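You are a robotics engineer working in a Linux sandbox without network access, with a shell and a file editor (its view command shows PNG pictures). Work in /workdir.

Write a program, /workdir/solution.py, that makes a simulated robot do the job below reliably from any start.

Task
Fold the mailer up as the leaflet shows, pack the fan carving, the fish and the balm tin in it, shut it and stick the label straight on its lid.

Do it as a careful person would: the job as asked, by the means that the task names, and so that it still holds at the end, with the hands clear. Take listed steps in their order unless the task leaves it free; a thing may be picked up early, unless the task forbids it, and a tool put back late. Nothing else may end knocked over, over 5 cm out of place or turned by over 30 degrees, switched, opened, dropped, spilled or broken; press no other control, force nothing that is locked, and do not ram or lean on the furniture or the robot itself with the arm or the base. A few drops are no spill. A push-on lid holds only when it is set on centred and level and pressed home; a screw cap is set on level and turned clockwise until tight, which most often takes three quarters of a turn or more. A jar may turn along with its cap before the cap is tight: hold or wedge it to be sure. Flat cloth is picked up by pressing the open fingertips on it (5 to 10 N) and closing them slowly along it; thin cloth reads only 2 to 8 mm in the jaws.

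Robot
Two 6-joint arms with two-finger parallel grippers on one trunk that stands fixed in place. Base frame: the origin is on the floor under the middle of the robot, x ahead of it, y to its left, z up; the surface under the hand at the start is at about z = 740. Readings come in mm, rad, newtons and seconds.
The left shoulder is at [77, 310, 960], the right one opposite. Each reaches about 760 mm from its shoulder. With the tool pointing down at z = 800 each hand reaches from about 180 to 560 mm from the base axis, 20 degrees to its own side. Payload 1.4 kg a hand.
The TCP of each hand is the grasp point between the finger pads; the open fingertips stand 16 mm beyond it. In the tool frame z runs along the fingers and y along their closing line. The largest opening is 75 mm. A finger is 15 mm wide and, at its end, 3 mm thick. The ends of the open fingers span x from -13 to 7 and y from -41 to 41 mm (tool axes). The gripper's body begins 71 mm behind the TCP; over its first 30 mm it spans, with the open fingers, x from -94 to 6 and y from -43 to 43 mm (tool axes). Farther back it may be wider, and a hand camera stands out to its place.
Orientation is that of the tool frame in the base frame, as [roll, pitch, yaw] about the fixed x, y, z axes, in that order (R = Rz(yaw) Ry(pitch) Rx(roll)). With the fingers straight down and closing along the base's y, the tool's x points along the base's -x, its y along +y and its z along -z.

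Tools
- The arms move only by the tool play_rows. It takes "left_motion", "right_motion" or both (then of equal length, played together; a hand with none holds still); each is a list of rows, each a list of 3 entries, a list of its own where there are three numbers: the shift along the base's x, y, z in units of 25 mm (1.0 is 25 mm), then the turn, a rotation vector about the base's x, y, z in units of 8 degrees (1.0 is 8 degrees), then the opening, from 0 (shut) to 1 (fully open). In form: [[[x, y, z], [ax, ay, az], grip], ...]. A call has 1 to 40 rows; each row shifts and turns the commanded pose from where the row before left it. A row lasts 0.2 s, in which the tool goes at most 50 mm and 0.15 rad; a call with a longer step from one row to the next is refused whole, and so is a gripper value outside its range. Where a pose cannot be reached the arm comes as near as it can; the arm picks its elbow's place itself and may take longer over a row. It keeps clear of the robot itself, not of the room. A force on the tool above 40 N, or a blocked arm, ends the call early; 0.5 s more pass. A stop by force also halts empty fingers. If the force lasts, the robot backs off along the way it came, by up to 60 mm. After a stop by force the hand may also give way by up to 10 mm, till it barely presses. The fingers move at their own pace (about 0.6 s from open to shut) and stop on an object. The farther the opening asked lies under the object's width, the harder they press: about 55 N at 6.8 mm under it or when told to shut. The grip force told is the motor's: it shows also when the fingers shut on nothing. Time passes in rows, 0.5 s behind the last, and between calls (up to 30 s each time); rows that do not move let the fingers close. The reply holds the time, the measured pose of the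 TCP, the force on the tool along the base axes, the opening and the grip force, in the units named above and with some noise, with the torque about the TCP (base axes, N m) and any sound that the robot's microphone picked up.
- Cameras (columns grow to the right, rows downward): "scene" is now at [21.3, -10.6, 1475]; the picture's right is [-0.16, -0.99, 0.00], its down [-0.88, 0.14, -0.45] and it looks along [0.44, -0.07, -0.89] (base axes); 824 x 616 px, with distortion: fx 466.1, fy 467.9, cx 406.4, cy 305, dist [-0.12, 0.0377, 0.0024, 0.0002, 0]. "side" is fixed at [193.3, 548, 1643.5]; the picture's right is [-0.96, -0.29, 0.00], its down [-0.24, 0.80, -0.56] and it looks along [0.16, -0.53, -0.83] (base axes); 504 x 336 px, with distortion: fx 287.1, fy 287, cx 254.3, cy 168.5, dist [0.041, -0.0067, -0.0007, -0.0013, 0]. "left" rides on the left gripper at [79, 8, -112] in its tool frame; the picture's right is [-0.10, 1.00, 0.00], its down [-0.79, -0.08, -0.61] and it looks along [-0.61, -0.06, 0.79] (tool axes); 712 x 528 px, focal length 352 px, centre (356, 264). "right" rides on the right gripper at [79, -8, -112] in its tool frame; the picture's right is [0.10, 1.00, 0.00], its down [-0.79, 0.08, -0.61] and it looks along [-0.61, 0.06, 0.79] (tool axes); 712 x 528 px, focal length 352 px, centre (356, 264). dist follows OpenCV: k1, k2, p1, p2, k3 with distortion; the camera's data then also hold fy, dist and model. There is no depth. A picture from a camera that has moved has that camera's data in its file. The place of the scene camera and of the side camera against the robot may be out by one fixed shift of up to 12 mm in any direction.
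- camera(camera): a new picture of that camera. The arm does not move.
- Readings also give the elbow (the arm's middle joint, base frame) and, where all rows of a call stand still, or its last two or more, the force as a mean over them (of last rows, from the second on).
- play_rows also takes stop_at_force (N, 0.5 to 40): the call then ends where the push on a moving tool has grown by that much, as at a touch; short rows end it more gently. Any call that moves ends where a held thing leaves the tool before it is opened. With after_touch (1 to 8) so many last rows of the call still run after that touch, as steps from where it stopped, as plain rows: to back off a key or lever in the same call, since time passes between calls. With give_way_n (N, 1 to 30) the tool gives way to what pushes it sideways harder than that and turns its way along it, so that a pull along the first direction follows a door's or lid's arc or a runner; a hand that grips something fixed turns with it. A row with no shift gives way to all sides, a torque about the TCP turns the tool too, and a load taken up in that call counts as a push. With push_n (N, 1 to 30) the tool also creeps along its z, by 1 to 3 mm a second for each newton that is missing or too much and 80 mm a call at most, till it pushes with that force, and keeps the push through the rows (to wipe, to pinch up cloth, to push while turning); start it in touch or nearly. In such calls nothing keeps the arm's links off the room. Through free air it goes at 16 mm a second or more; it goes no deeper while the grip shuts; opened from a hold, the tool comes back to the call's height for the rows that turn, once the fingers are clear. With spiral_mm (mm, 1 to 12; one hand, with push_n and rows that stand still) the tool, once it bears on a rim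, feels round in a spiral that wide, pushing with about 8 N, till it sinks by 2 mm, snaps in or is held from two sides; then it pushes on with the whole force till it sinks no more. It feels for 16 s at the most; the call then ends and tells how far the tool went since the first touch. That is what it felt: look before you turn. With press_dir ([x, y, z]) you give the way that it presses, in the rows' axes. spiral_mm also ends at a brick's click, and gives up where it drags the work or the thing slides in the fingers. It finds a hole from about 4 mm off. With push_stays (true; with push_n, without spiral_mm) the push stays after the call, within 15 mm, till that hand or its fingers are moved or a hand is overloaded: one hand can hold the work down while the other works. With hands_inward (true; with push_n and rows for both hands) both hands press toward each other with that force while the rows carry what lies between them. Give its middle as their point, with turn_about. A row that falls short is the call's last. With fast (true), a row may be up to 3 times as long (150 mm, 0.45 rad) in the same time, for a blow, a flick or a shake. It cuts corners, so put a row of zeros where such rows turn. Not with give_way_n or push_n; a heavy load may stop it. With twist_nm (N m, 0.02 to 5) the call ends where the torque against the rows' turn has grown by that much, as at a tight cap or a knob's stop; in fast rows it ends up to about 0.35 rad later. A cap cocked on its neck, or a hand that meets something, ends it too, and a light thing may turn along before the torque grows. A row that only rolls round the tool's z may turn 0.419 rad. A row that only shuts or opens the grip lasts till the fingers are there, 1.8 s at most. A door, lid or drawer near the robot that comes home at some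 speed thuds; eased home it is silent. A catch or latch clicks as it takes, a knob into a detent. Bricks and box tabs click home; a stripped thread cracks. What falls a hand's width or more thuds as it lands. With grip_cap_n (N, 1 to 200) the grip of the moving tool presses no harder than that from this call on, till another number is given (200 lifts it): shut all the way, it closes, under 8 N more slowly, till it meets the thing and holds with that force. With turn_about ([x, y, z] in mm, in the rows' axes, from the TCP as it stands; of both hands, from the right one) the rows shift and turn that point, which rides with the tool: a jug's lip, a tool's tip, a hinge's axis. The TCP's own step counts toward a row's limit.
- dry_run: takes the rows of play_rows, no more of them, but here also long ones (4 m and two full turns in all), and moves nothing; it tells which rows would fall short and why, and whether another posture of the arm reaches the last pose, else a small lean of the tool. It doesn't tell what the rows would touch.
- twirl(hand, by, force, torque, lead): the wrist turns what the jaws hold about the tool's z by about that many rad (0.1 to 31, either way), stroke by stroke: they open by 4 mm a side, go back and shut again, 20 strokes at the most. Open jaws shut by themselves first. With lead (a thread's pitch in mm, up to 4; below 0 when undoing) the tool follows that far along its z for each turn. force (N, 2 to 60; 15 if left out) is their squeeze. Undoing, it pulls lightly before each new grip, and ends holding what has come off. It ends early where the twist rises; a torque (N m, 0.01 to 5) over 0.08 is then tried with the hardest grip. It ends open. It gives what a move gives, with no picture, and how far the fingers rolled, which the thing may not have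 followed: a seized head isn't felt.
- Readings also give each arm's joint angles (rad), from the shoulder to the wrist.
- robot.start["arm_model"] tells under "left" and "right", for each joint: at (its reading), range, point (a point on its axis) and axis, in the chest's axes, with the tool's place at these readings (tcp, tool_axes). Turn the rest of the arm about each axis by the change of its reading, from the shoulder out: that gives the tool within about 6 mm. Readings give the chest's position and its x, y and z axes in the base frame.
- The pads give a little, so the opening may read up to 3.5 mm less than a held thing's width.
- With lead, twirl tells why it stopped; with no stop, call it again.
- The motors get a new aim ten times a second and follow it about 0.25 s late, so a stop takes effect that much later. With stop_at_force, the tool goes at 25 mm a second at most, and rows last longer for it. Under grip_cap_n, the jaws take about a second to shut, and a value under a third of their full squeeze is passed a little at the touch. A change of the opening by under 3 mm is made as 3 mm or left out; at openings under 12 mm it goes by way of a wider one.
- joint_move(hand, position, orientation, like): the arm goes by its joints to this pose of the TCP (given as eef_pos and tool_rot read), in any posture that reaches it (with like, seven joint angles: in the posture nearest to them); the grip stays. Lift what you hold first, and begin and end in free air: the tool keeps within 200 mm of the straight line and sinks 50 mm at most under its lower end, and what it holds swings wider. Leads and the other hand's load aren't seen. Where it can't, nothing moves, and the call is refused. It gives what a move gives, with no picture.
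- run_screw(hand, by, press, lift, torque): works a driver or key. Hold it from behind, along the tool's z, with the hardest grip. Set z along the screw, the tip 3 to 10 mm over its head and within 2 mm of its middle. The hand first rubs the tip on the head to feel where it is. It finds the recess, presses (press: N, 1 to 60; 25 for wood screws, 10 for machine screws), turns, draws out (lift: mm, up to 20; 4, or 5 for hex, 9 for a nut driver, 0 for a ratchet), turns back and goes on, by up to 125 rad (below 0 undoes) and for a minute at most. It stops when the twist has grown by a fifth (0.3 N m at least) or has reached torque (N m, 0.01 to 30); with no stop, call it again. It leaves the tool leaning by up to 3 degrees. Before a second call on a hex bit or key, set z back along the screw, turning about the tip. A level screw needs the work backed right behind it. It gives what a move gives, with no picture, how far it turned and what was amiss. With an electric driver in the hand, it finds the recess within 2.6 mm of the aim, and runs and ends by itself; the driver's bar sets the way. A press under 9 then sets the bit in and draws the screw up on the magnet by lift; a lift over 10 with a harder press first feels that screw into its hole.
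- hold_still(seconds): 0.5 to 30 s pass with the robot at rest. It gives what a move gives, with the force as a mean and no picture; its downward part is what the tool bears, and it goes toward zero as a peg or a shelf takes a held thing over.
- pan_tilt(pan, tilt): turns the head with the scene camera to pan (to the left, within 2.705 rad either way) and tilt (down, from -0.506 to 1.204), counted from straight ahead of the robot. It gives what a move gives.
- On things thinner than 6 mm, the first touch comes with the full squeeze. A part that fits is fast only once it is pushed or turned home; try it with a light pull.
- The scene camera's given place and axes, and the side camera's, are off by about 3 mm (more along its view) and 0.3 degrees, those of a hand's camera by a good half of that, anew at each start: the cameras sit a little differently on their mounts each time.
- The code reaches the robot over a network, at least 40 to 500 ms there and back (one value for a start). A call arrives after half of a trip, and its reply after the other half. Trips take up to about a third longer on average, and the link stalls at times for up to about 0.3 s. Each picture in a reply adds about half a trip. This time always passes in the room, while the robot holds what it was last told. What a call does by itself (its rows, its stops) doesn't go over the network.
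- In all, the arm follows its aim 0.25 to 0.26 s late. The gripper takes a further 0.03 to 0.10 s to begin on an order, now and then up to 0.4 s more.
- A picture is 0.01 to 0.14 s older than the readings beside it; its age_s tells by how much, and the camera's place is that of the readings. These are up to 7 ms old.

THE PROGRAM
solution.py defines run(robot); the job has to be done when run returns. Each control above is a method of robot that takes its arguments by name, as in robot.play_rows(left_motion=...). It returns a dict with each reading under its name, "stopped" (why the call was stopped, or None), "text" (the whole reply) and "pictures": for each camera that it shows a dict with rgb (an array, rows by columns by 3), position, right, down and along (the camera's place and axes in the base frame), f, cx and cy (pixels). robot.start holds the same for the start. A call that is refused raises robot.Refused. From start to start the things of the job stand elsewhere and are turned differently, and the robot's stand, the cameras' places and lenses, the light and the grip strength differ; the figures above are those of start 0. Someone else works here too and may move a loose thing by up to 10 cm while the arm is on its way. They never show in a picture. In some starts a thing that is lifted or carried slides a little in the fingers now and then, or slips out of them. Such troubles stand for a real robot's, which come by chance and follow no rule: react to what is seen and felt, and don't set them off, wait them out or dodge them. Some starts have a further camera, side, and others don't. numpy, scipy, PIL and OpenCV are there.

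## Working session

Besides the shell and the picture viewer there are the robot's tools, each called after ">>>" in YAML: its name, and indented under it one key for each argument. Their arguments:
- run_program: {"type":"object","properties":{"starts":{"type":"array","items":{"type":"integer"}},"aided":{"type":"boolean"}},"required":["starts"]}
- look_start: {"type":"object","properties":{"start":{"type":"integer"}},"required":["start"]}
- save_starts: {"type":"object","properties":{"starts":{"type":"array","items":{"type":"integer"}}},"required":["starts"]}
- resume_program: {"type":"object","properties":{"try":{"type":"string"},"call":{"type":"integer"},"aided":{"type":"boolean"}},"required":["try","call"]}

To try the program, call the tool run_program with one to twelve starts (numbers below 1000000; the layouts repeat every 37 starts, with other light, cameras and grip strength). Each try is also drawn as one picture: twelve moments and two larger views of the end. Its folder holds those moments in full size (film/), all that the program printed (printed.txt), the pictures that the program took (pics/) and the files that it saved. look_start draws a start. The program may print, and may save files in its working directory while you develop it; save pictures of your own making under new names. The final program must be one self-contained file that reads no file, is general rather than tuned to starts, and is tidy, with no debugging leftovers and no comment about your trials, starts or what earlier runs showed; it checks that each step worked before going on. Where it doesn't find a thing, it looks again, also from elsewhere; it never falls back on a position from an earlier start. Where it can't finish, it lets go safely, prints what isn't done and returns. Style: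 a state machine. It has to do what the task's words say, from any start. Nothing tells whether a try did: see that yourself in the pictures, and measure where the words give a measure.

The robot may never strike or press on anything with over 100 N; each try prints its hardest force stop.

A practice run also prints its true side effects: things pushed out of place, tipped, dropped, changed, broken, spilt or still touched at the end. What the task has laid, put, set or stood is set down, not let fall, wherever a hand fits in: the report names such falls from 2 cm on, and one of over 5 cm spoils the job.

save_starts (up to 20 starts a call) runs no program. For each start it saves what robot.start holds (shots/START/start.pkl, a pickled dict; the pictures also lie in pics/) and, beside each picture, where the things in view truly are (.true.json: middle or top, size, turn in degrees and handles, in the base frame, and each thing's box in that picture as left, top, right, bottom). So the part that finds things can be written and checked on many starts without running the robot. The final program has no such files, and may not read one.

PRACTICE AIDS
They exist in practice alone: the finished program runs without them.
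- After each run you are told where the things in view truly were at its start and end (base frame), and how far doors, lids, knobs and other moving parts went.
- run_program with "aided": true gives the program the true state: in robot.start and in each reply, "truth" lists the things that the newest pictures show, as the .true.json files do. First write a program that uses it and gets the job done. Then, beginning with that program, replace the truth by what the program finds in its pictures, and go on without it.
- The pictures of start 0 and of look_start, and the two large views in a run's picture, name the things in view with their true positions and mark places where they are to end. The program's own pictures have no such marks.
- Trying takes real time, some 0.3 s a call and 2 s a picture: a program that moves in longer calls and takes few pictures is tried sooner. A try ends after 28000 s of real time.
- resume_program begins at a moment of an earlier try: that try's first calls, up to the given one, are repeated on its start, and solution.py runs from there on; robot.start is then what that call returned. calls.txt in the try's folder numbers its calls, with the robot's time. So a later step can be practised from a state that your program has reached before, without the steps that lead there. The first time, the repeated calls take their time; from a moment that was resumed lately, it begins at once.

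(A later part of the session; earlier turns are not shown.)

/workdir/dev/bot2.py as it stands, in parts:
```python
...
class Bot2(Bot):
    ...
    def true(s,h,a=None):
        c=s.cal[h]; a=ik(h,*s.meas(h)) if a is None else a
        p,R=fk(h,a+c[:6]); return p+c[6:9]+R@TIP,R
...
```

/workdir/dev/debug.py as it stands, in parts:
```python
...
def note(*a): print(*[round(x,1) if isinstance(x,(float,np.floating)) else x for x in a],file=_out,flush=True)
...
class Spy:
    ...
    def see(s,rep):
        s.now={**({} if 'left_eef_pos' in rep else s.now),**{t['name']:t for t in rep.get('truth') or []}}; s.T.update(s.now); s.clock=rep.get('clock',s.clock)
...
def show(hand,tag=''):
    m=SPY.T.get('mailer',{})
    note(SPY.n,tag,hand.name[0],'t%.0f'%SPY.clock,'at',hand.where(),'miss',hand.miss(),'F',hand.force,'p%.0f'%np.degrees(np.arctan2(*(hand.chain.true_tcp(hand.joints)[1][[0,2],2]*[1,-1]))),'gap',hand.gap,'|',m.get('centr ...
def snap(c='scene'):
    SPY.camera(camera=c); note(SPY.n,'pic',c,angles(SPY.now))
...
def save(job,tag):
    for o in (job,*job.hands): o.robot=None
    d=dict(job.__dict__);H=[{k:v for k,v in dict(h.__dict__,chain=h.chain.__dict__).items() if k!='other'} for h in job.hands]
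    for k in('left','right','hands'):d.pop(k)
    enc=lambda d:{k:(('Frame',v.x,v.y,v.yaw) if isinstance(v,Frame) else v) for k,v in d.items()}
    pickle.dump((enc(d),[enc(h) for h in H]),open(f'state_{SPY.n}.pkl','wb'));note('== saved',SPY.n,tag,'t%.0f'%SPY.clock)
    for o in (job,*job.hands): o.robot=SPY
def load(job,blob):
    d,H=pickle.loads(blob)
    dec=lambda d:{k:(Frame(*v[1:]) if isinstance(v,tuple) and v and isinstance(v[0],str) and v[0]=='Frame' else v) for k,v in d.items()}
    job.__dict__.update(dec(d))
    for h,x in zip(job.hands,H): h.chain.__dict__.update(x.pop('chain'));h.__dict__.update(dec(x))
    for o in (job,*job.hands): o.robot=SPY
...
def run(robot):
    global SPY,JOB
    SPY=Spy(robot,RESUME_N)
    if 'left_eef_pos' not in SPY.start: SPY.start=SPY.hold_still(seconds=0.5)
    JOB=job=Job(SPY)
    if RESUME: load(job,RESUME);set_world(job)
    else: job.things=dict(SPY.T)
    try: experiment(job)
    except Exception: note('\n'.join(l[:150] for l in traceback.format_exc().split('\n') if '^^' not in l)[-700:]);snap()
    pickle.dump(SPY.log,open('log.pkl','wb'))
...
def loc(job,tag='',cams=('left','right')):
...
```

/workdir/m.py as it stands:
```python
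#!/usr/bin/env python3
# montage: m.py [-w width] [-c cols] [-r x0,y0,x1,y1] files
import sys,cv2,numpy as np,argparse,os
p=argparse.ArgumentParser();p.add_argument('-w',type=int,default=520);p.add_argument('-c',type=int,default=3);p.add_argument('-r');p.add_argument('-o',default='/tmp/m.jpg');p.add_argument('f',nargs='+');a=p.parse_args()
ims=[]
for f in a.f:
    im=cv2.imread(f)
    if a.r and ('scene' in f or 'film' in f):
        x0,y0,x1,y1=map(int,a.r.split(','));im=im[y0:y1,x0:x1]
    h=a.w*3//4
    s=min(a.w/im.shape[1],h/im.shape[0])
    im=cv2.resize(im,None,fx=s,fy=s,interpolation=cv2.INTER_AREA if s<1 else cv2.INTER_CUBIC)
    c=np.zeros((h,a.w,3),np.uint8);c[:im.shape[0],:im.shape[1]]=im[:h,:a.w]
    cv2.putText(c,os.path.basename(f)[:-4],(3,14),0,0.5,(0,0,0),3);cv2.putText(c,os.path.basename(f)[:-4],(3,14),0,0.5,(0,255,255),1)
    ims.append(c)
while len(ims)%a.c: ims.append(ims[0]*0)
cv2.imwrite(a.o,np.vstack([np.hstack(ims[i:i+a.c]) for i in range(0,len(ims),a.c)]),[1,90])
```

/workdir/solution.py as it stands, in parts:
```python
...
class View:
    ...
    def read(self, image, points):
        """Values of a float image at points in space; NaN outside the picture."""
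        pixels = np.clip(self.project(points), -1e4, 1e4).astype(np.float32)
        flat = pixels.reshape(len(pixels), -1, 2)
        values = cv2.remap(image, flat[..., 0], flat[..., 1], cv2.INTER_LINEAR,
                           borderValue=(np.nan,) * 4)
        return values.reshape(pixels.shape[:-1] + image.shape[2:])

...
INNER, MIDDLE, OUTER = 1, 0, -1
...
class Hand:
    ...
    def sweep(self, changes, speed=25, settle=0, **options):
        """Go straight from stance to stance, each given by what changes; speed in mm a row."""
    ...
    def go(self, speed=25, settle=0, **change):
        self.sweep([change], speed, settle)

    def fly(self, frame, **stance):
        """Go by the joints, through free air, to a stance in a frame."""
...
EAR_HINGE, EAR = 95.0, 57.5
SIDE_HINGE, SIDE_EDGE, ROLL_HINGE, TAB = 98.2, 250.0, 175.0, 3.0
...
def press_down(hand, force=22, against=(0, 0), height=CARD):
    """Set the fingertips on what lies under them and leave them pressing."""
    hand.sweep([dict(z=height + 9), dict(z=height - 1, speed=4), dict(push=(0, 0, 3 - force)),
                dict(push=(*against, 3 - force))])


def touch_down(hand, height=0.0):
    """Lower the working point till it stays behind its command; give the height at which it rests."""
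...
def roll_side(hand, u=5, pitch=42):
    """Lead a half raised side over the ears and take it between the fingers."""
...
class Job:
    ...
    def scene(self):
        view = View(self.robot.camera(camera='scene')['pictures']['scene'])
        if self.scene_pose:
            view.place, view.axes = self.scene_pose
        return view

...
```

```bash
cd /workdir; for d in runs/076_*; do echo "== $d"; grep -E "LOC (drag|started|pin)|STOP|SOUND|END" $d/out.txt | cut -c1-170; grep saved $d/out.txt | tail -1; tail -3 $d/out.txt | cut -c1-200; done
```

```text
== runs/076_start12
89 LOC drag 428 -64 -14 moved [-0. -0.] 
122 LOC drag 344 -57 -3 moved [-83.2 -13.7] Lt=1 Rt=1
149 LOC started 9 344 -57 -3 moved [0. 0.] Lt=1 Ri=30 Rt=2
228 LOC started 9 345 -57 -4 moved [0.2 0.6] Li=24 Lt=7 Rbe=92 Rfe=94 Rt=2
341 LOC pin 373 -43 -0 moved [0.4 0.4] B=88 F=89 Lbe=90 Lfe=89 Rbe=92 Rfe=94 Rt=2
344 LOC pin test 373 -43 -0 moved [0.  0.2] B=88 F=89 Lbe=90 Lfe=89 Rbe=92 Rfe=94 Rt=2
349 LOC pinned 373 -43 -0 moved [-0. -0.] B=88 F=89 Lfe=89 Rbe=92 Rfe=94 Ri=30 Rt=2
== saved 359 lifted t396
AssertionError

379 pic scene Lbe=87 Lfe=82 Li=23 Lo=25 Lt=8 Rbe=93 Rfe=95 Ro=1 Rt=2
== runs/076_start17
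79 LOC drag 356 -64 35 moved [-0.2 -0.3] 
112 LOC drag 330 -60 6 moved [-18.7  18.2] 
149 LOC drag 338 -58 4 moved [7.5 1.6] 
178 LOC started 9 338 -58 3 moved [ 0.4 -0.6] Ri=32 Rt=1
261 LOC started 9 339 -59 3 moved [0.2 0.2] Li=23 Lt=8 Rbe=89 Rfe=90 Ri=31 Rt=1
376 LOC pin 370 -49 1 moved [ 2.6 -0.2] B=92 F=89 Lbe=88 Lfe=89 Rbe=91 Rfe=90 Rt=1
379 LOC pin 370 -49 1 moved [0. 0.] B=92 F=89 Lbe=88 Lfe=89 Rbe=91 Rfe=90 Rt=1
382 LOC pin 370 -49 1 moved [0. 0.] B=92 F=89 Lbe=88 Lfe=89 Rbe=91 Rfe=90 Rt=1
387 LOC pin test 369 -49 1 moved [-0.6  0. ] B=91 F=90 Lbe=88 Lfe=89 Rbe=91 Rfe=90 Rt=1
392 LOC pinned 369 -49 1 moved [-0.   0.3] B=91 F=90 Lfe=89 Rbe=91 Rfe=90 Ri=31 Rt=1
== saved 402 lifted t411
AssertionError

422 pic scene Lbe=90 Lfe=90 Li=109 Lo=89 Lt=50 Rbe=92 Rfe=92 Ro=1 Rt=1
== runs/076_start19
77 LOC drag 242 32 21 moved [-0. -0.] 
111 LOC drag 272 34 13 moved [28.5 -8.7] 
142 LOC drag 290 37 8 moved [18.4 -1.6] 
177 LOC drag 294 37 5 moved [ 4.  -0.1] 
236 LOC started 9 296 37 4 moved [-0.  -0.2] Rt=-1
257 LOC started 6 296 37 4 moved [ 0.2 -0.2] 
278 LOC started 12 296 36 4 moved [ 0.2 -0.6] 
== saved 209 dragged t195
<run_path>.Failed: side

280 pic scene 
== runs/076_start20
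79 LOC drag 311 -172 0 moved [-0.  -0.1] 
106 LOC started 9 311 -172 -0 moved [-0.  -0.4] Ri=35
189 LOC started 9 311 -173 0 moved [0.2 0.4] Li=-1 Lo=1 Lt=-1 Rbe=89 Rfe=91 Ri=35
212 LOC started 6 311 -173 0 moved [0.  0.2] Li=1 Lt=1 Rbe=89 Rfe=91 Ri=35
237 LOC started 12 311 -172 0 moved [0.2 0.4] Li=8 Lt=20 Rbe=89 Rfe=91
354 LOC pin 370 -161 0 moved [2.4 0.4] B=90 F=89 Lbe=90 Lfe=91 Rbe=91 Rfe=91
357 LOC pin 370 -161 0 moved [0. 0.] B=91 F=89 Lbe=90 Lfe=91 Rbe=91 Rfe=91
360 LOC pin 370 -161 0 moved [0. 0.] B=92 F=89 Lbe=90 Lfe=91 Rbe=91 Rfe=91
365 LOC pin test 370 -161 0 moved [0. 0.] B=92 F=89 Lbe=90 Lfe=91 Rbe=91 Rfe=90
370 LOC pinned 370 -161 0 moved [ 0.2 -0. ] B=92 F=89 Lfe=91 Rbe=90 Rfe=90 Ri=35
  SOUND 395 {'heard': 'click, click'}
  STOP 440 stopped in row 4 (right hand): the held thing left the tool; the commanded pose is now the measured one
== saved 431 lifted2 t545
AssertionError

453 pic scene Lbe=90 Lfe=90 Li=100 Lo=90 Lt=81 Rbe=90 Rfe=90 Ri=106 Ro=89 Rt=51
== runs/076_start22
87 LOC drag 362 29 -5 moved [-0. -0.] 
120 LOC drag 346 34 -1 moved [-16.4   3.6] 
147 LOC started 9 346 34 -1 moved [ 0.  -0.4] Ri=26 Rt=5
228 LOC started 9 347 33 -1 moved [0.2 0.6] Li=25 Lt=6 Rbe=88 Rfe=90 Rt=5
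341 LOC pin 371 45 1 moved [3.4 0.7] B=92 F=89 Lbe=89 Lfe=87 Rbe=91 Rfe=90 Ri=26 Rt=5
344 LOC pin 371 45 1 moved [0. 0.] B=92 F=89 Lbe=89 Lfe=87 Rbe=91 Rfe=90 Ri=26 Rt=5
347 LOC pin 371 45 1 moved [0. 0.] B=92 F=89 Lbe=89 Lfe=87 Rbe=91 Rfe=90 Ri=26 Rt=5
352 LOC pin test 371 45 1 moved [-0.2  0.2] B=92 F=89 Lbe=89 Lfe=87 Rbe=91 Rfe=91 Ri=26 Rt=5
357 LOC pinned 371 46 1 moved [0.  0.4] B=92 F=89 Lfe=87 Rbe=91 Rfe=91 Ri=26 Rt=5
== saved 367 lifted t357
AssertionError

387 pic scene B=91 Lbe=87 Lfe=84 Li=25 Lo=17 Lt=7 Rbe=92 Rfe=92 Ro=1 Rt=5
== runs/076_start23
83 LOC drag 314 -19 -3 moved [ 0.  -0.1] 
110 LOC started 9 314 -19 -3 moved [ 0.4 -0.2] 
131 LOC started 6 314 -20 -3 moved [ 0.  -0.6] Rt=-1
152 LOC started 12 315 -20 -3 moved [ 0.2 -0.2] 
== saved 83 dragged t82
<run_path>.Failed: side

154 pic scene 
```

```bash
cd /workdir && for s in 23 19 20 22 12 17; do echo == $s; grep -B2 "LOC started" runs/076_start$s/out.txt | grep -v "^--" | grep -v NEAR| cut -c1-175 | sed 's/\[[0-9. ,-]*741.0\]//'; done
```

```text
== 23
103 table -0.1 r t100 at [-45.  257.8  -0.1] miss [-1.  -1.2  2.7] F [-1.1 -0.2 14. ] p-0 gap 69.6 |  -93.0 0 
105 lifted r t106 at [-38.  179.   75.7] miss [ 6.  -2.8 -3.4] F [-2.8 -2.7  0.3] p1 gap 70.0 |  -93.0 0 
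110 LOC started 9 314 -19 -3 moved [ 0.4 -0.2] 
124 table -0.4 r t116 at [-45.1 257.8  -0.4] miss [-1.1 -1.2  2.8] F [ 0.4  1.  18.4] p-0 gap 69.6 |  -93.0 0 
126 lifted r t122 at [-38.6 180.7  74.7] miss [ 5.4 -1.1 -4.1] F [-3.  -2.  -0.4] p1 gap 70.0 |  -93.0 0 Rt=-1
131 LOC started 6 314 -20 -3 moved [ 0.  -0.6] Rt=-1
145 table -0.3 r t131 at [-44.3 257.9  -0.3] miss [-0.3 -1.1  2.3] F [-0.8  0.3 14.2] p0 gap 69.6 |  -93.0 0 Rt=-1
147 lifted r t138 at [-38.4 181.2  75.1] miss [ 5.6 -0.6 -3.8] F [-3.5 -3.3  0.8] p2 gap 70.0 |  -93.0 0 
152 LOC started 12 315 -20 -3 moved [ 0.2 -0.2] 
== 19
231 lifted r t220 at [-40.6 183.   73.8] miss [ 3.4  1.2 -4.6] F [-3.4 -3.5  0.4] p0 gap 70.4 |  -86.0 0 Rt=-1
236 LOC started 9 296 37 4 moved [-0.  -0.2] Rt=-1
252 lifted r t239 at [-40.  182.5  74.2] miss [ 4.   0.7 -4.4] F [-3.5 -2.4 -0.1] p1 gap 70.4 |  -86.0 0 
257 LOC started 6 296 37 4 moved [ 0.2 -0.2] 
273 lifted r t258 at [-40.1 182.   74.4] miss [ 3.9  0.2 -4.4] F [-3.2 -2.4 -0.2] p0 gap 70.4 |  -86.0 0 
278 LOC started 12 296 36 4 moved [ 0.2 -0.6] 
== 20
99 table -0.4 r t126 at [-43.3 259.6  -0.4] miss [0.7 0.6 1.3] F [ 3.5 -0.8  8.4] p-0 gap 70.1 |  -90.0 0 
101 lifted r t132 at [-41.4 182.   75.8] miss [ 2.6  0.2 -3.1] F [ 3.5 -2.3  1.8] p1 gap 70.3 |  -90.0 0 Ri=74 Rt=13
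106 LOC started 9 311 -172 -0 moved [-0.  -0.4] Ri=35
182 table -2.8 l t233 at [-43.9 259.8  -2.8] miss [0.1 0.8 1.2] F [-2.3  1.5  9.2] p0 gap 69.8 |  -90.0 0 Rbe=89 Rfe=91
184 lifted l t240 at [-42.7 188.1  68.2] miss [ 1.3  6.3 -8.2] F [-2.8  4.7  0.8] p1 gap 70.1 |  -90.0 0 Li=-1 Lo=1 Lt=-1 Rbe=89 Rfe=91
189 LOC started 9 311 -173 0 moved [0.2 0.4] Li=-1 Lo=1 Lt=-1 Rbe=89 Rfe=91 Ri=35
205 table -2.4 l t257 at [-43.8 260.2  -2.4] miss [ 0.2  1.2 -0. ] F [-0.6 -0.5  3.6] p0 gap 70.1 |  -90.0 0 Li=-1 Lo=1 Lt=-1 Rbe=89 Rfe=91
207 lifted l t264 at [-42.1 186.   68.7] miss [ 1.9  4.2 -8.1] F [-3.3  4.2  0.3] p1 gap 70.1 |  -90.0 0 Li=1 Lt=1 Rbe=89 Rfe=91
212 LOC started 6 311 -173 0 moved [0.  0.2] Li=1 Lt=1 Rbe=89 Rfe=91 Ri=35
230 table -2.9 l t283 at [-45.3 258.9  -2.9] miss [-1.3 -0.1  0.8] F [-2.1  2.8 10.5] p-0 gap 69.8 |  -90.0 0 Li=1 Lt=1 Rbe=89 Rfe=91
232 lifted l t289 at [-44.5 195.4  68.7] miss [-0.5 13.6 -7.6] F [-2.3  6.3  1.3] p0 gap 70.1 |  -90.0 0 Li=26 Lo=2 Lt=49 Rbe=89 Rfe=91
237 LOC started 12 311 -172 0 moved [0.2 0.4] Li=8 Lt=20 Rbe=89 Rfe=91
== 22
140 table -1.1 r t124 at [-44.6 259.3  -1.1] miss [-0.6  0.3  0.4] F [ 3.2  1.  13.3] p-0 gap 70.2 |  -92.0 0 
142 lifted r t130 at [-45.  193.2  72.8] miss [-1.  11.4 -5.3] F [-3.1 -3.3  1.5] p0 gap 70.6 |  -92.0 0 Ri=59 Ro=1 Rt=20
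147 LOC started 9 346 34 -1 moved [ 0.  -0.4] Ri=26 Rt=5
221 table -0.7 l t207 at [-44.6 258.8  -0.7] miss [-0.6 -0.2  1. ] F [ 2.  -0.9  9.2] p-0 gap 69.8 |  -92.0 0 Rbe=88 Rfe=90 Rt=5
223 lifted l t213 at [-43.3 187.4  73.9] miss [ 0.7  5.6 -4.6] F [-2.6  2.8  0.3] p0 gap 70.2 |  -92.0 0 Li=58 Lo=1 Lt=22 Rbe=88 Rfe=90 Rt=5
228 LOC started 9 347 33 -1 moved [0.2 0.6] Li=25 Lt=6 Rbe=88 Rfe=90 Rt=5
== 12
142 table -0.4 r t140 at [-45.5 258.7  -0.4] miss [-1.5 -0.3  1.6] F [ 0.   0.2 16. ] p0 gap 69.9 |  -93.0 0 Lt=1 Rt=1
144 lifted r t146 at [-43.3 186.6  76.9] miss [ 0.7  4.8 -1.9] F [-4.2 -2.6  1.3] p1 gap 70.3 |  -93.0 0 Lt=1 Ri=66 Ro=4 Rt=16
149 LOC started 9 344 -57 -3 moved [0. 0.] Lt=1 Ri=30 Rt=2
221 table -1.0 l t232 at [-45.2 259.2  -1. ] miss [-1.2  0.2  2.5] F [-1.6 -0.3 12.5] p-1 gap 69.9 |  -93.0 0 Lt=1 Rbe=92 Rfe=94 Rt=2
223 lifted l t238 at [-44.4 189.7  73.9] miss [-0.4  7.9 -4.4] F [-3.5  5.2  1.6] p-0 gap 69.9 |  -93.0 0 Li=54 Lt=23 Rbe=92 Rfe=94 Rt=2
228 LOC started 9 345 -57 -4 moved [0.2 0.6] Li=24 Lt=7 Rbe=92 Rfe=94 Rt=2
== 17
171 table -2.3 r t157 at [-43.9 260.2  -2.3] miss [0.1 1.2 0.9] F [ 0.1  0.3 10.7] p-0 gap 70.1 |  -87.0 0 
173 lifted r t163 at [-43.  186.2  73.4] miss [ 1.   4.4 -3.5] F [-2.  -2.1  0.3] p-0 gap 70.1 |  -87.0 0 Ri=68 Ro=2 Rt=15
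178 LOC started 9 338 -58 3 moved [ 0.4 -0.6] Ri=32 Rt=1
254 table -1.6 l t248 at [-43.9 258.6  -1.6] miss [ 0.1 -0.4  2. ] F [ 0.3 -0.5  9.6] p0 gap 69.8 |  -87.0 0 Rbe=89 Rfe=90 Rt=1
256 lifted l t254 at [-42.5 190.2  72.6] miss [ 1.5  8.4 -5. ] F [-3.   4.1  0.5] p1 gap 70.1 |  -87.0 0 Li=53 Lo=1 Lt=25 Rbe=89 Rfe=90 Rt=1
261 LOC started 9 339 -59 3 moved [0.2 0.2] Li=23 Lt=8 Rbe=89 Rfe=90 Ri=31 Rt=1
```

```bash
cd /workdir && for s in 22 12 17 20; do echo == $s; sed -n '/LOC pinned/,/Trace/p' runs/076_start$s/out.txt | grep -E "^[0-9]|STOP|SOUND" | cut -c1-215 | sed 's/\.0//g;s/Rbe.*//' ; done
```

```text
== 22
357 LOC pinned 371 46 1 moved [0.  0.4] B=92 F=89 Lfe=87 
361 pinched l t349 at [-16.3 207.5  47.2] miss [-1.3  0.4  0. ] F [4.3 1.3 0.3] p15 gap 2.2 | [371, 44, 742] -90 0 B=92 Li=38 Lo=4 Lt=12 
363 lifted l t353 at [-19.3 132.4 133.8] miss [-4.3 29.8  3.2] F [ 3.6 19.4  2.8] p27 gap 5.4 | [369, 45, 754] -88 7 B=92 Li=39 Lw=1 Lo=44 Lt=9 
367 let go l t357 at [-14.2 203.5 148.4] miss [ 0.8  3.5 -1.6] F [0.1 0.9 2.5] p31 gap 0 | [368, 44, 742] -88 0 B=91 F=89 Li=25 
368 LOC lifted 368 46 3 moved [-2.9  0.7] B=91 F=89 Li=25 
372 over l t365 at [ 5.5 48.7 90.9] miss [0.5 2.  0.2] F [ 3.4 -3.  -1.3] p42 gap 74.2 | [368, 44, 742] -88 0 B=91 Lbe=89 Lfe=87 Lo=17 Lt=7 
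374 straddled l t368 at [ 4.7 68.6 30.7] miss [-0.3  1.3  0.1] F [-0.3  0.7  2.9] p42 gap 34.2 | [368, 44, 742] -88 0 B=91 F=89 Lbe=89 Lfe=87 Lo=17 Lt=7 
378 squeezed l t371 at [ 5.4 93.3 25.2] miss [ 0.4 -1.7  0.2] F [-1.  -2.5  0.6] p42 gap 2.2 | [368, 44, 742] -88 0 B=91 Lbe=89 Lfe=89 Li=25 Lo=17 Lt=7 
382 pressed l t375 at [ 4.2 94.1 15.2] miss [-0.8 -0.9 -2.8] F [ 1.9 -0.8  9. ] p42 gap 3.2 | [368, 44, 741] -88 0 B=91 Lbe=87 Lfe=87 Li=25 Lo=17 Lt=7 
384 opened l t376 at [-1.3 94.6 11.4] miss [-6.3 -0.4 -6.6] F [ 4.6 -2.8  5.2] p40 gap 23.8 | [368, 44, 742] -88 0 B=91 Lbe=87 Lfe=84 Li=25 Lo=17 Lt=7 
== 12
349 LOC pinned 373 -43 -0 moved [-0. -0.] B=88 F=89 Lfe=89 
353 pinched l t388 at [-14.1 207.3  49. ] miss [0.9 0.2 1.8] F [ 3.6 -0.3 -0.1] p14 gap 2.3 | [369, -48, 741] -89 0 B=88 Li=36 Lo=4 Lt=14 
355 lifted l t392 at [-17.2 106.6 130.4] miss [-2.2  4.  -0.1] F [-0.7  5.7 -0.6] p27 gap 2.3 | [365, -46, 743] -87 1 B=88 Lfe=89 Li=21 Lt=9 
359 let go l t396 at [-16.1 200.4 148.7] miss [-1.1  0.4 -1.3] F [ 3.3  0.4 -0.1] p31 gap 0 | [365, -46, 742] -87 1 B=88 F=89 Li=24 
360 LOC lifted 369 -41 3 moved [-3.6  2.2] B=88 F=89 Li=24 
364 over l t405 at [ 3.8 46.4 91.3] miss [-1.2 -0.4  0.5] F [ 2.6 -3.6 -1.3] p42 gap 73.7 | [365, -46, 742] -87 0 B=88 Lbe=90 Lfe=89 Lo=26 
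366 straddled l t408 at [ 4.2 68.8 30.5] miss [-0.8  1.5 -0.1] F [-1.9  1.   2.8] p42 gap 35 | [365, -46, 742] -87 0 Lbe=90 Lfe=89 Li=23 Lo=26 Lt=8 
370 squeezed l t411 at [ 5.6 92.2 24.9] miss [ 0.6 -2.8 -0.1] F [ 0.8 -5.3  0.5] p42 gap 2.3 | [365, -46, 742] -87 0 Lbe=90 Lfe=89 Li=23 Lo=26 Lt=8 
374 pressed l t415 at [ 2.8 94.1 12.3] miss [-2.2 -0.9 -5.7] F [0.3 0.8 6.7] p41 gap 3 | [365, -46, 741] -87 0 Lbe=87 Lfe=87 Li=23 Lo=26 Lt=8 
376 opened l t417 at [ 0.1 90.3 10.9] miss [-4.9 -4.7 -7.1] F [ 1.4 -0.9  8.4] p40 gap 23.9 | [365, -46, 741] -87 0 B=88 Lbe=87 Lfe=81 Lo=25 Lt=8 
== 17
392 LOC pinned 369 -49 1 moved [-0.   0.3] B=91 F=90 Lfe=89 
396 pinched l t402 at [-14.6 206.1  47.3] miss [ 0.4 -1.1  0.1] F [ 2.1 -0.4  0.8] p15 gap 2.2 | [364, -56, 742] -90 1 B=91 Li=35 Lo=5 Lt=14 
398 lifted l t407 at [-17.7 106.4 128.6] miss [-2.7  3.8 -2. ] F [-0.6  5.4 -0.8] p27 gap 2.2 | [360, -54, 744] -87 2 B=91 Li=18 Lo=75 Lt=8 
402 let go l t411 at [-16.  202.7 146. ] miss [-1.   2.7 -4. ] F [ 4.1 -1.2  0.2] p31 gap 0 | [360, -54, 744] -87 1 B=91 F=90 Li=24 
403 LOC lifted 365 -46 4 moved [-3.8  2.7] B=91 F=90 Li=24 
407 over l t419 at [ 8.3 42.9 93.1] miss [ 3.3 -3.9  2.4] F [ 2.1 -4.2  0.4] p43 gap 73.6 | [359, -54, 743] -87 1 Lbe=90 Lfe=90 Li=64 Lw=-1 Lo=83 Lt=25 
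409 straddled l t423 at [ 8.2 66.6 32. ] miss [ 3.2 -0.7  1.5] F [-2.9  3.6  3. ] p43 gap 34.6 | [359, -54, 742] -87 1 Lbe=90 Lfe=90 Li=128 Lo=89 Lt=22 
413 squeezed l t426 at [ 9.6 95.1 26.6] miss [4.6 0.1 1.6] F [ 1.2 -4.8 -0.3] p43 gap 8 | [360, -54, 742] -87 1 Lbe=90 Lfe=90 Li=123 Lo=90 Lt=56 
417 pressed l t430 at [ 8.6 96.5 18. ] miss [3.6 1.5 0. ] F [-2.6  0.4 25.6] p43 gap 9 | [360, -55, 742] -87 1 Lbe=90 Lfe=90 Li=115 Lo=90 Lt=65 
419 opened l t432 at [ 7.7 91.4 17.2] miss [ 2.7 -3.6 -0.8] F [-0.1 -2.1 21.3] p43 gap 24 | [360, -55, 742] -87 1 Lbe=90 Lfe=90 Li=98 Lo=89 Lt=67 
== 20
370 LOC pinned 370 -161 0 moved [ 0.2 -0. ] B=92 F=89 Lfe=91 
374 pinched l t471 at [-14.3 204.9  47.5] miss [ 0.7 -2.2  0.4] F [-0.3 -0.2 -0.8] p14 gap 2.2 | [380, -160, 742] -89 1 B=92 Li=19 Lo=4 Lt=32 
376 lifted l t475 at [-17.2 106.  128.4] miss [-2.2  3.4 -2.2] F [-1.4  7.8 -2.1] p26 gap 2.2 | [377, -158, 745] -88 2 B=92 Li=7 Lw=-2 Lo=76 Lt=18 
380 let go l t481 at [-16.  204.  145.9] miss [-1.   4.  -4.1] F [ 2.7 -2.4 -0.6] p30 gap 0 | [377, -157, 744] -87 1 B=92 F=89 Li=10 Lw=-1 
381 LOC lifted 367 -158 2 moved [-3.  3.] B=92 F=89 Li=10 Lw=-1 
385 over l t490 at [ 8.3 39.9 94.5] miss [ 3.3 -6.8  3.8] F [ 2.2 -6.3  0.2] p43 gap 73.7 | [378, -159, 742] -88 1 Lbe=90 Lfe=91 Li=27 Lw=-3 Lo=88 Lt=53 
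387 straddled l t494 at [10.6 65.3 35.3] miss [ 5.6 -2.   4.7] F [0.  0.6 5. ] p43 gap 34.8 | [378, -160, 742] -88 0 F=89 Lbe=90 Lfe=91 Li=77 Lo=90 Lt=72 
391 squeezed l t499 at [10.1 93.7 27.7] miss [ 5.1 -1.3  2.7] F [ 0.8 -0.5  0.8] p43 gap 8.4 | [378, -160, 742] -88 0 Lbe=90 Lfe=90 Li=105 Lo=90 Lt=75 
  SOUND 395 {'heard': 'click, click'}
395 pressed l t504 at [ 8.1 95.  15.2] miss [ 3.1  0.  -2.8] F [-1.3  1.8 20.1] p42 gap 9.4 | [378, -160, 742] -88 0 Lbe=90 Lfe=90 Li=100 Lo=90 Lt=80 
397 opened l t506 at [ 7.1 89.1 14.9] miss [ 2.1 -5.9 -3.1] F [ 1.3 -3.1 17.7] p42 gap 24 | [378, -160, 742] -88 0 Lbe=90 Lfe=90 Li=98 Lo=90 Lt=81 
402 LOC locked 368 -160 1 moved [ 0.9 -2.6] Lbe=90 Lfe=90 Li=98 Lw=-1 Lo=90 Lt=82 
410 holding l t518 at [-24.3  96.5  39.5] miss [ 0.7  1.5 -2.5] F [-0.9  0.4 11.1] p18 gap 8.6 | [378, -160, 742] -89 0 F=89 Lbe=90 Lfe=90 Li=99 Lo=90 Lt=82 
421 LOC swapped 348 -96 -0 moved [-18.5  65.2] B=90 F=89 Lbe=90 Lfe=90 Li=99 Lw=-1 Lo=90 Lt=81 L=-1 Ri=35
425 pinched r t535 at [-15.4 206.1  47.9] miss [-0.4 -1.   0.7] F [ 2.3 -2.8 -0.2] p15 gap 2.2 | [358, -95, 742] -90 0 F=89 Lbe=90 Lfe=90 Li=99 Lw=-1 Lo=90 Lt=81 Ri=48 Ro=2 Rt=5
427 lifted r t540 at [-16.3 106.1 130.4] miss [-1.3  3.5 -0.1] F [-0.1 -5.1 -2.1] p27 gap 2.2 | [356, -96, 744] -92 1 F=89 Lbe=90 Lfe=90 Li=99 Lo=90 Lt=82 Rfe=88 Ri=27 Rt=2
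431 let go r t545 at [-14.4 201.4 148.7] miss [ 0.6  1.4 -1.3] F [-3.8  2.  -1.4] p31 gap 0 | [356, -95, 742] -92 1 F=89 Lbe=90 Lfe=90 Li=99 Lw=-1 Lo=90 Lt=81 Ri=36 Rt=2
432 LOC lifted2 347 -95 -2 moved [-1.3  0.3] F=89 Lbe=90 Lfe=90 Li=99 Lw=-1 Lo=90 Lt=81 Ri=36 Rt=2
436 over r t554 at [ 9.9 42.8 95.6] miss [ 4.9 -3.9  4.8] F [ 2.6  2.6 -1.6] p43 gap 74.2 | [357, -94, 742] -91 0 Lbe=90 Lfe=90 Li=99 Lo=90 Lt=81 Rfe=90 Ri=77 Ro=83 Rt=11
438 straddled r t558 at [ 9.1 65.2 32.1] miss [ 4.1 -2.1  1.5] F [-3.3 -0.9  2.6] p43 gap 34.6 | [357, -94, 742] -91 0 Lbe=90 Lfe=90 Li=99 Lo=90 Lt=81 
  STOP 440 stopped in row 4 (right hand): the held thing left the tool; the commanded pose is now the measured one
444 squeezed r t564 at [ 9.1 94.2 27.1] miss [ 4.1 -0.8  2.1] F [ 1.5  2.9 -1.2] p43 gap 8.2 | [356, -93, 742] -91 0 Lbe=90 Lfe=90 Li=100 Lo=90 Lt=81 
448 pressed r t569 at [ 6.9 93.9 18.1] miss [ 1.9 -1.1  0.1] F [-4.4 -0.8 24.1] p43 gap 9.1 | [356, -93, 741] -91 0 Lbe=90 Lfe=90 Li=100 Lo=90 Lt=81 
450 opened r t571 at [ 7.5 87.5 19.3] miss [ 2.5 -7.5  1.3] F [-1.5  2.  21.2] p43 gap 24 | [356, -93, 741] -91 0 Lbe=90 Lfe=90 Li=100 Lo=90 Lt=81 
```

```bash
cd /workdir && sed -n '/saved.*surveyed/,/saved.*dragged/p' runs/076_start19/out.txt | cut -c1-150 | head -24; sed -n '/saved.*surveyed/,/saved.*dragged/p' runs/076_start17/out.txt | cut -c1-150 | head -11;  sed -n '/saved.*dragged/,/started 9/p' runs/076_start23/out.txt | cut -c1-200; ls runs/076_start23/c1*; python3 m.py -w 500 -c 3 runs/076_start23/c110_scene.png runs/076_start23/c111_right.png runs/076_start17/c422_scene.png
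```

```text
== saved 76 surveyed t95
77 LOC drag 242 32 21 moved [-0. -0.] 
  LEAN 0 left hand would fall short: row 1 (row 1: the arm would meet the robot's body; short by 19.0 mm and 0.087 rad;
100 drag l t118 at [ -1.3 137.9   1.5] miss [-1.3  2.9  0.8] F [-5.   0.6  5.4] p-3 gap 30.1 | [276.0, 32.0, 741.0] -77.0 0 
100 drag r t118 at [  4.6 135.9   1.6] miss [4.6 0.9 1.1] F [-4.2 -0.6  6.4] p-2 gap 30.1 | [276.0, 32.0, 741.0] -77.0 0 
102 drag l t119 at [ -1.2 136.2   2. ] miss [-1.2  1.2  1.3] F [ 1.  -1.1  4.8] p-0 gap 30.1 | [276.0, 32.0, 741.0] -77.0 0 
102 drag r t119 at [  3.1 134.6   1.8] miss [ 3.1 -0.4  1.3] F [3.9 1.8 6.3] p0 gap 29.9 | [276.0, 32.0, 741.0] -77.0 0 
104 drag l t120 at [ -1.1 135.7   2. ] miss [-1.1  0.7  1.3] F [0.1 0.9 3.9] p-0 gap 30.1 | [276.0, 32.0, 741.0] -77.0 0 
104 drag r t120 at [  2.9 134.7   1.7] miss [ 2.9 -0.3  1.2] F [2.1 0.6 7.8] p1 gap 29.9 | [276.0, 32.0, 741.0] -77.0 0 
   box err [-31.2  -2.9] 12.7
[-2.1  0.8 19.1] [-1.5 -1.8 17.5]
111 LOC drag 272 34 13 moved [28.5 -8.7] 
131 drag l t141 at [  3.3 137.4   2. ] miss [3.3 2.4 0.6] F [-4.5 -0.2  5.1] p1 gap 30.1 | [295.0, 34.0, 741.0] -82.0 0 
131 drag r t141 at [  5.9 137.2   2.3] miss [ 5.9  2.2 -0.2] F [2.2 1.8 3.4] p1 gap 29.9 | [295.0, 34.0, 741.0] -82.0 0 
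133 drag l t142 at [  2.8 136.5   1.6] miss [2.8 1.5 0.2] F [ 1.1 -0.4  5.2] p1 gap 30.1 | [295.0, 34.0, 741.0] -82.0 0 
133 drag r t142 at [  4.7 136.5   2.7] miss [4.7 1.5 0.2] F [3.6 1.8 3.2] p1 gap 29.9 | [295.0, 34.0, 741.0] -82.0 0 
135 drag l t143 at [  2.1 135.4   1.7] miss [2.1 0.4 0.4] F [-3.3  1.5  5.6] p0 gap 29.9 | [295.0, 34.0, 741.0] -82.0 0 
135 drag r t143 at [  3.3 135.5   2.1] miss [ 3.3  0.5 -0.4] F [3.2 1.4 4.9] p1 gap 29.9 | [295.0, 34.0, 741.0] -82.0 0 
   box err [-13.   -0.4] 8.1
[-2.1  0.8 19.1] [-1.5 -1.8 17.5]
142 LOC drag 290 37 8 moved [18.4 -1.6] 
166 drag l t165 at [ -7.  138.    1.4] miss [-7.   3.   2.6] F [-6.9  1.1  7.8] p-2 gap 30.1 | [298.0, 35.0, 741.0] -84.0 0 
166 drag r t165 at [ -1.6 136.4   2.1] miss [-1.6  1.4  1.1] F [4.8 1.7 8. ] p-0 gap 30.1 | [298.0, 35.0, 741.0] -84.0 0 
168 drag l t167 at [ -2.8 137.    1.9] miss [-2.8  2.   3. ] F [-5.4  1.8  5.8] p-1 gap 29.9 | [298.0, 35.0, 741.0] -84.0 0 
== saved 78 surveyed t87
79 LOC drag 356 -64 35 moved [-0.2 -0.3] 
101 drag l t108 at [ -1.6 140.7   1.7] miss [-1.6  5.7  1.5] F [-6.1  1.   6.8] p-1 gap 30.1 | [343.0, -65.0, 742.0] -76.0 0 
101 drag r t108 at [ 16.1 135.5   0.7] miss [16.1  0.5 -0.3] F [ 7.8 -0.7 12.6] p3 gap 30.1 | [343.0, -65.0, 742.0] -76.0 0 
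103 drag l t109 at [ -0.8 139.5   1.8] miss [-0.8  4.5  1.7] F [ 2.1 -1.4  6. ] p-0 gap 29.8 | [342.0, -65.0, 741.0] -77.0 0 
103 drag r t109 at [ 13.2 135.8   0.6] miss [13.2  0.8 -0.4] F [ 8.9  0.7 12.1] p3 gap 30.1 | [342.0, -65.0, 741.0] -77.0 0 
105 drag l t110 at [  1.7 136.6   1.9] miss [1.7 1.6 1.8] F [-4.4  3.   0. ] p0 gap 29.8 | [338.0, -66.0, 742.0] -80.0 0 
105 drag r t110 at [  1.5 136.9   0.9] miss [ 1.5  1.9 -0. ] F [ 4.4 -1.   8.6] p1 gap 30.1 | [338.0, -66.0, 742.0] -80.0 0 
   box err [-14.8  -1.2] 6.2
[-1.4 -0.6 16.3] [-3.2 -1.5 17.6]
112 LOC drag 330 -60 6 moved [-18.7  18.2] 
== saved 83 dragged t82
90 LOC held 314 -19 -3 moved [-0.  -0.1] 
103 table -0.1 r t100 at [-45.  257.8  -0.1] miss [-1.  -1.2  2.7] F [-1.1 -0.2 14. ] p-0 gap 69.6 | [305.0, -23.0, 741.0] -93.0 0 
105 lifted r t106 at [-38.  179.   75.7] miss [ 6.  -2.8 -3.4] F [-2.8 -2.7  0.3] p1 gap 70.0 | [305.0, -23.0, 741.0] -93.0 0 
110 LOC started 9 314 -19 -3 moved [ 0.4 -0.2] 
runs/076_start23/c110_scene.png
runs/076_start23/c111_right.png
runs/076_start23/c131_scene.png
runs/076_start23/c132_right.png
runs/076_start23/c152_scene.png
runs/076_start23/c153_right.png
runs/076_start23/c154_scene.png
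```

View /tmp/m.jpg

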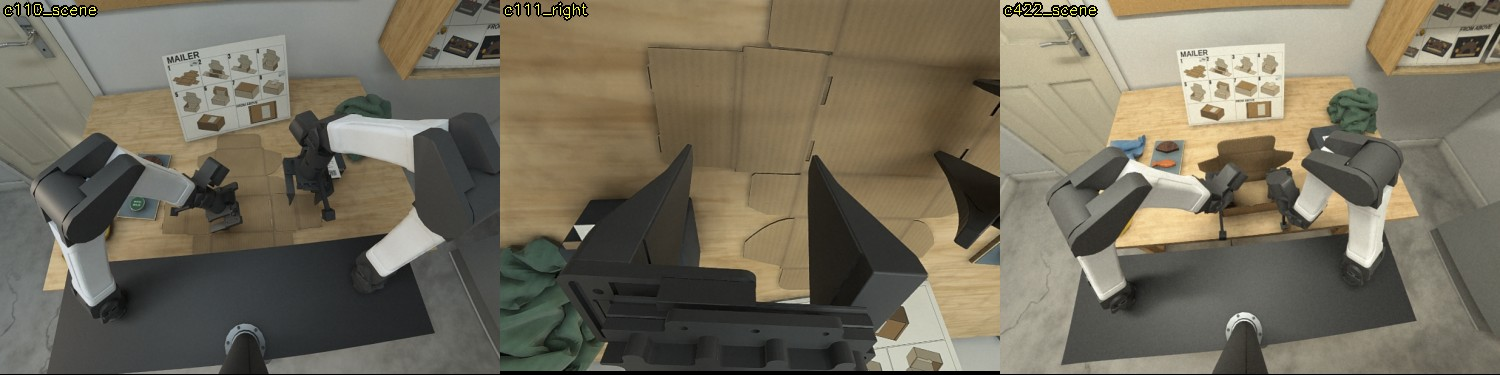

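```bash
cd /workdir && cat > mk.py <<'E'
#!/usr/bin/env python3
# mk.py experiment [run:start:call ...]
import sys,glob,json
s=''.join(open(f).read() for f in sorted(glob.glob('/workdir/src/*.py')))+open('/workdir/dev/debug.py').read()
s+='RESUMES=[\n'
for a in sys.argv[2:]:
    r,st,c=map(int,a.split(':'));f=f'/workdir/runs/{r:03d}_start{st}/state_{c}.pkl'
    tj=json.load(open(glob.glob(f'/workdir/shots/{st%37}/pics/*scene.true.json')[0]));tj=tj if isinstance(tj,list) else tj['things']
    s+=f"({st},{c},{open(f,'rb').read()!r},{ {t['name']:t for t in tj if not t['name'].startswith('mailer')}!r}),\n"
s+=']\n'
for e in sys.argv[1].split('+'): s+=open(f'/workdir/dev/{e}.py').read()
compile(s,'s','exec');open('/workdir/solution.py','w').write(s)
E
python3 - <<'E'
s=open('/workdir/dev/debug.py').read()
s=s.replace('''    SPY=Spy(robot,RESUME_N)
''','''    global START,THINGS
    START,RESUME_N,RESUME,THINGS=None,0,None,{}
    if RESUMES:
        st=robot.start if 'left_eef_pos' in robot.start else robot.hold_still(seconds=0.5)
        START,RESUME_N,RESUME,THINGS=min(RESUMES,key=lambda r:sum(np.linalg.norm(h['tcp']-st[h['name']+'_eef_pos']) for h in pickle.loads(r[2])[1]))
        RESUME_N+=st is not robot.start
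    SPY=Spy(robot,RESUME_N)
    if RESUMES: SPY.start=st;SPY.see(st)
''')
open('/workdir/dev/debug.py','w').write(s)
E
cat > dev/x7.py <<'E'
def experiment(job):
    L,R=job.hands;note(time.ctime())
    if START==23:
        H,W=L,R;b=job.box;W.fly(b,u=0,w=200,z=110)
        H.fly(b,u=-15,w=48,z=90,heading=85,pitch=30,gap=74);press_down(H,20,(0,-4));b=loc(job,'',())
        W.fly(b, u=-30, w=SIDE_EDGE, z=70, roll=4, gap=70, finger=OUTER);save(job,'held')
        for u in (-44,):
            W.go(u=u,z=45);W.go(w=259,z=20);t=touch_down(W);show(W,'table');snap('right')
            for f in 0,4,9:
                W.go(w=253,push=(0,-f,0),speed=1.2);show(W,'f%d'%f)
            snap('right')
            for k in range(7):
                W.go(z=W.stance['z']+1.5,speed=.6);show(W,'z%.1f'%W.stance['z'])
                if k in(1,3): snap('right')
    else:
        L.frame=loc(job,'',());roll_side(L);hand=L
        hand.sweep([dict(finger=MIDDLE, w=101 - gap / 2, gap=gap, roll=0, z=25) for gap in (28, 22)])
        hand.go(w=EAR_HINGE, gap=0, settle=3);show(hand,'sq')
        hand.sweep([dict(gap=0)], settle=2, grip_cap_n=2);save(job,'squeezed')
        for f in 0,10,20,24,28,31:
            hand.go(z=18,push=(0,0,-f),settle=3);show(hand,'f%d'%f)
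            if hand.force[2]>35: break
        snap('left');snap('right')
    note(time.ctime())
E
./mk.py x7 76:23:83 76:17:402
```

```text
(no output)
```

>>> resume_program:
  try: "076_start17"
  call: 402
  aided: true

```text
start 17: the program ran to its end; ended at 437 s after 27 calls; force stops 0; side effects: parcel right front ear is still touched; parcel right back ear is still touched; parcel left side is still touched; parcel left inner is still touched; parcel left roll is still touched; picture: runs/077_start17/film.png
truly, at the start (base frame, mm): mailer middle [350.0, -71.0, 741.0], turned -56.0 degrees; fan carving middle [609.0, 252.0, 757.0], turned -95.0 degrees; mailer inside top [354.0, -69.0, 743.0], turned -56.0 degrees; fish middle [529.0, 260.0, 757.0], turned -95.0 degrees; balm tin middle [449.0, 265.0, 757.0], turned -95.0 degrees; label middle [509.0, -395.0, 815.0], turned -85.0 degrees; mailer front wall middle [270.0, -127.0, 741.0], turned to 0.0 degrees (shut 90.0, open 0.0); mailer right front ear middle [340.0, -227.0, 741.0], turned to -0.0 degrees (shut 90.0, open 0.0); mailer right outer wall middle [427.0, -183.0, 741.0], turned to 0.0 degrees (shut 90.0, open 0.0); mailer left front ear middle [201.0, -25.0, 741.0], turned to -0.0 degrees (shut 90.0, open 0.0); yellow duster middle [358.0, 416.0, 758.0], its own corners [[268.0, 454.0, 741.0], [249.0, 409.0, 741.0], [448.0, 415.0, 741.0], [398.0, 485.0, 743.0]], 31% lying open; mailer right wall top middle [449.0, -216.0, 741.0], turned to 0.0 degrees (shut 90.0, open 0.0); mailer back wall middle [431.0, -16.0, 741.0], turned to -0.0 degrees (shut 90.0, open 0.0); mailer left outer wall middle [274.0, 40.0, 741.0], turned to 0.0 degrees (shut 90.0, open 0.0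); mailer right back ear middle [499.0, -118.0, 741.0], turned to 0.0 degrees (shut 90.0, open 0.0); mailer right inner wall middle [471.0, -248.0, 741.0], turned to 0.0 degrees (shut 90.0, open 0.0)
truly, at the end (base frame, mm): mailer middle [360.0, -55.0, 742.0], turned -88.0 degrees; fan carving middle [609.0, 252.0, 757.0], turned -95.0 degrees; mailer inside top [364.0, -55.0, 744.0], turned -88.0 degrees; fish middle [529.0, 260.0, 757.0], turned -95.0 degrees; balm tin middle [449.0, 265.0, 757.0], turned -95.0 degrees; label middle [509.0, -395.0, 815.0], turned -85.0 degrees; mailer left outer wall middle [355.0, 43.0, 779.0], turned to 89.7 degrees (shut 90.0, open 0.0); mailer left inner wall middle [356.0, 37.0, 780.0], turned to 100.1 degrees (shut 90.0, open 0.0); mailer right back ear middle [397.0, -147.0, 777.0], turned to 92.4 degrees (shut 90.0, open 0.0); mailer left front ear middle [322.0, 39.0, 777.0], turned to 89.6 degrees (shut 90.0, open 0.0); mailer left back ear middle [389.0, 42.0, 777.0], turned to 89.6 degrees (shut 90.0, open 0.0); mailer left wall top middle [355.0, 40.0, 816.0], turned to 80.1 degrees (shut 90.0, open 0.0); mailer right front ear middle [330.0, -150.0, 777.0], turned to 91.5 degrees (shut 90.0, open 0.0); mailer right outer wall middle [366.0, -190.0, 743.0], turned to 0.9 degrees (shut 90.0, open 0.0); mailer right wall top middle [367.0, -230.0, 744.0], turned to 1.4 degrees (shut 90.0, open 0.0); mailer right lid wing middle [422.0, -167.0, 876.0], turned to 0.0 degrees (shut 90.0, open 0.0)
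truly, parts that move: mailer front wall turns from 90 (shut) to 0 (open) degrees: 0 at the start, 0 to 89.6 on the way, 89.6 at the end; mailer right front ear turns from 90 (shut) to 0 (open) degrees: -0 at the start, -0 to 170.6 on the way, 91.5 at the end; mailer right outer wall turns from 90 (shut) to 0 (open) degrees: 0 at the start, -0.1 to 2.4 on the way, 0.9 at the end; mailer left front ear turns from 90 (shut) to 0 (open) degrees: -0 at the start, -0 to 167.7 on the way, 89.6 at the end; mailer right wall top turns from 90 (shut) to 0 (open) degrees: 0 at the start, 0 to 14.9 on the way, 1.4 at the end; mailer back wall turns from 90 (shut) to 0 (open) degrees: -0 at the start, -0 to 92.2 on the way, 91.1 at the end; mailer left outer wall turns from 90 (shut) to 0 (open) degrees: 0 at the start, 0 to 90.4 on the way, 89.7 at the end; mailer right back ear turns from 90 (shut) to 0 (open) degrees: 0 at the start, 0 to 171 on the way, 92.4 at the end
```

>>> resume_program:
  try: "076_start23"
  call: 83
  aided: true

```text
start 23: the program ran to its end; ended at 113 s after 43 calls; force stops 0; side effects: parcel is still touched; parcel right inner is still touched; picture: runs/078_start23/film.png
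truly, at the start (base frame, mm): mailer middle [305.0, -23.0, 741.0], turned -93.0 degrees; fan carving middle [521.0, 282.0, 757.0], turned -100.0 degrees; mailer inside top [309.0, -23.0, 743.0], turned -93.0 degrees; fish middle [442.0, 296.0, 757.0], turned -100.0 degrees; balm tin middle [363.0, 309.0, 757.0], turned -100.0 degrees; label middle [410.0, -311.0, 815.0], turned -89.0 degrees; mailer left inner wall middle [317.0, 191.0, 741.0], turned to 0.0 degrees (shut 90.0, open 0.0); mailer front wall middle [207.0, -18.0, 741.0], turned to 0.0 degrees (shut 90.0, open 0.0); mailer left wall top middle [314.0, 152.0, 741.0], turned to 0.0 degrees (shut 90.0, open 0.0); mailer left outer wall middle [312.0, 112.0, 741.0], turned to 0.0 degrees (shut 90.0, open 0.0); mailer right front ear middle [202.0, -140.0, 741.0], turned to -0.0 degrees (shut 90.0, open 0.0); mailer right outer wall middle [298.0, -158.0, 741.0], turned to 0.0 degrees (shut 90.0, open 0.0); order board middle [442.0, 295.0, 744.0], turned -100.0 degrees; mailer back wall middle [403.0, -28.0, 741.0], turned to -0.0 degrees (shut 90.0, open 0.0); mailer left front ear middle [215.0, 105.0, 741.0], turned to -0.0 degrees (shut 90.0, open 0.0); mailer left back ear middle [408.0, 94.0, 741.0], turned to 0.0 degrees (shut 90.0, open 0.0)
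truly, at the end (base frame, mm): mailer middle [305.0, -23.0, 741.0], turned -93.0 degrees; fan carving middle [521.0, 282.0, 757.0], turned -100.0 degrees; mailer inside top [309.0, -24.0, 743.0], turned -93.0 degrees; fish middle [442.0, 296.0, 757.0], turned -100.0 degrees; balm tin middle [363.0, 309.0, 757.0], turned -100.0 degrees; label middle [410.0, -311.0, 815.0], turned -89.0 degrees; mailer right inner wall middle [294.0, -237.0, 747.0], turned to 1.0 degrees (shut 90.0, open 0.0); mailer right wall top middle [296.0, -198.0, 744.0], turned to 1.3 degrees (shut 90.0, open 0.0); mailer left outer wall middle [313.0, 111.0, 741.0], turned to 0.0 degrees (shut 90.0, open 0.0); mailer right outer wall middle [298.0, -158.0, 743.0], turned to 2.1 degrees (shut 90.0, open 0.0); mailer front wall middle [208.0, -18.0, 741.0], turned to 0.0 degrees (shut 90.0, open 0.0); mailer left front ear middle [215.0, 104.0, 742.0], turned to 0.0 degrees (shut 90.0, open 0.0); mailer right front ear middle [202.0, -141.0, 742.0], turned to 0.0 degrees (shut 90.0, open 0.0); mailer left wall top middle [315.0, 151.0, 742.0], turned to -0.0 degrees (shut 90.0, open 0.0); mailer back wall middle [403.0, -29.0, 741.0], turned to 0.0 degrees (shut 90.0, open 0.0); mailer left back ear middle [408.0, 94.0, 742.0], turned to 0.0 degrees (shut 90.0, open 0.0)
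truly, parts that move: mailer left inner wall turns from 90 (shut) to 0 (open) degrees: 0 at the start, 0 to 0 on the way, -0 at the end; mailer front wall turns from 90 (shut) to 0 (open) degrees: 0 at the start, 0 to 0 on the way, 0 at the end; mailer left wall top turns from 90 (shut) to 0 (open) degrees: 0 at the start, 0 to 0 on the way, -0 at the end; mailer left outer wall turns from 90 (shut) to 0 (open) degrees: 0 at the start, 0 to 0 on the way, 0 at the end; mailer right front ear turns from 90 (shut) to 0 (open) degrees: -0 at the start, -0 to -0 on the way, 0 at the end; mailer right outer wall turns from 90 (shut) to 0 (open) degrees: 0 at the start, 0 to 2.1 on the way, 2.1 at the end; mailer back wall turns from 90 (shut) to 0 (open) degrees: -0 at the start, -0 to -0 on the way, 0 at the end; mailer left front ear turns from 90 (shut) to 0 (open) degrees: -0 at the start, -0 to -0 on the way, 0 at the end
```

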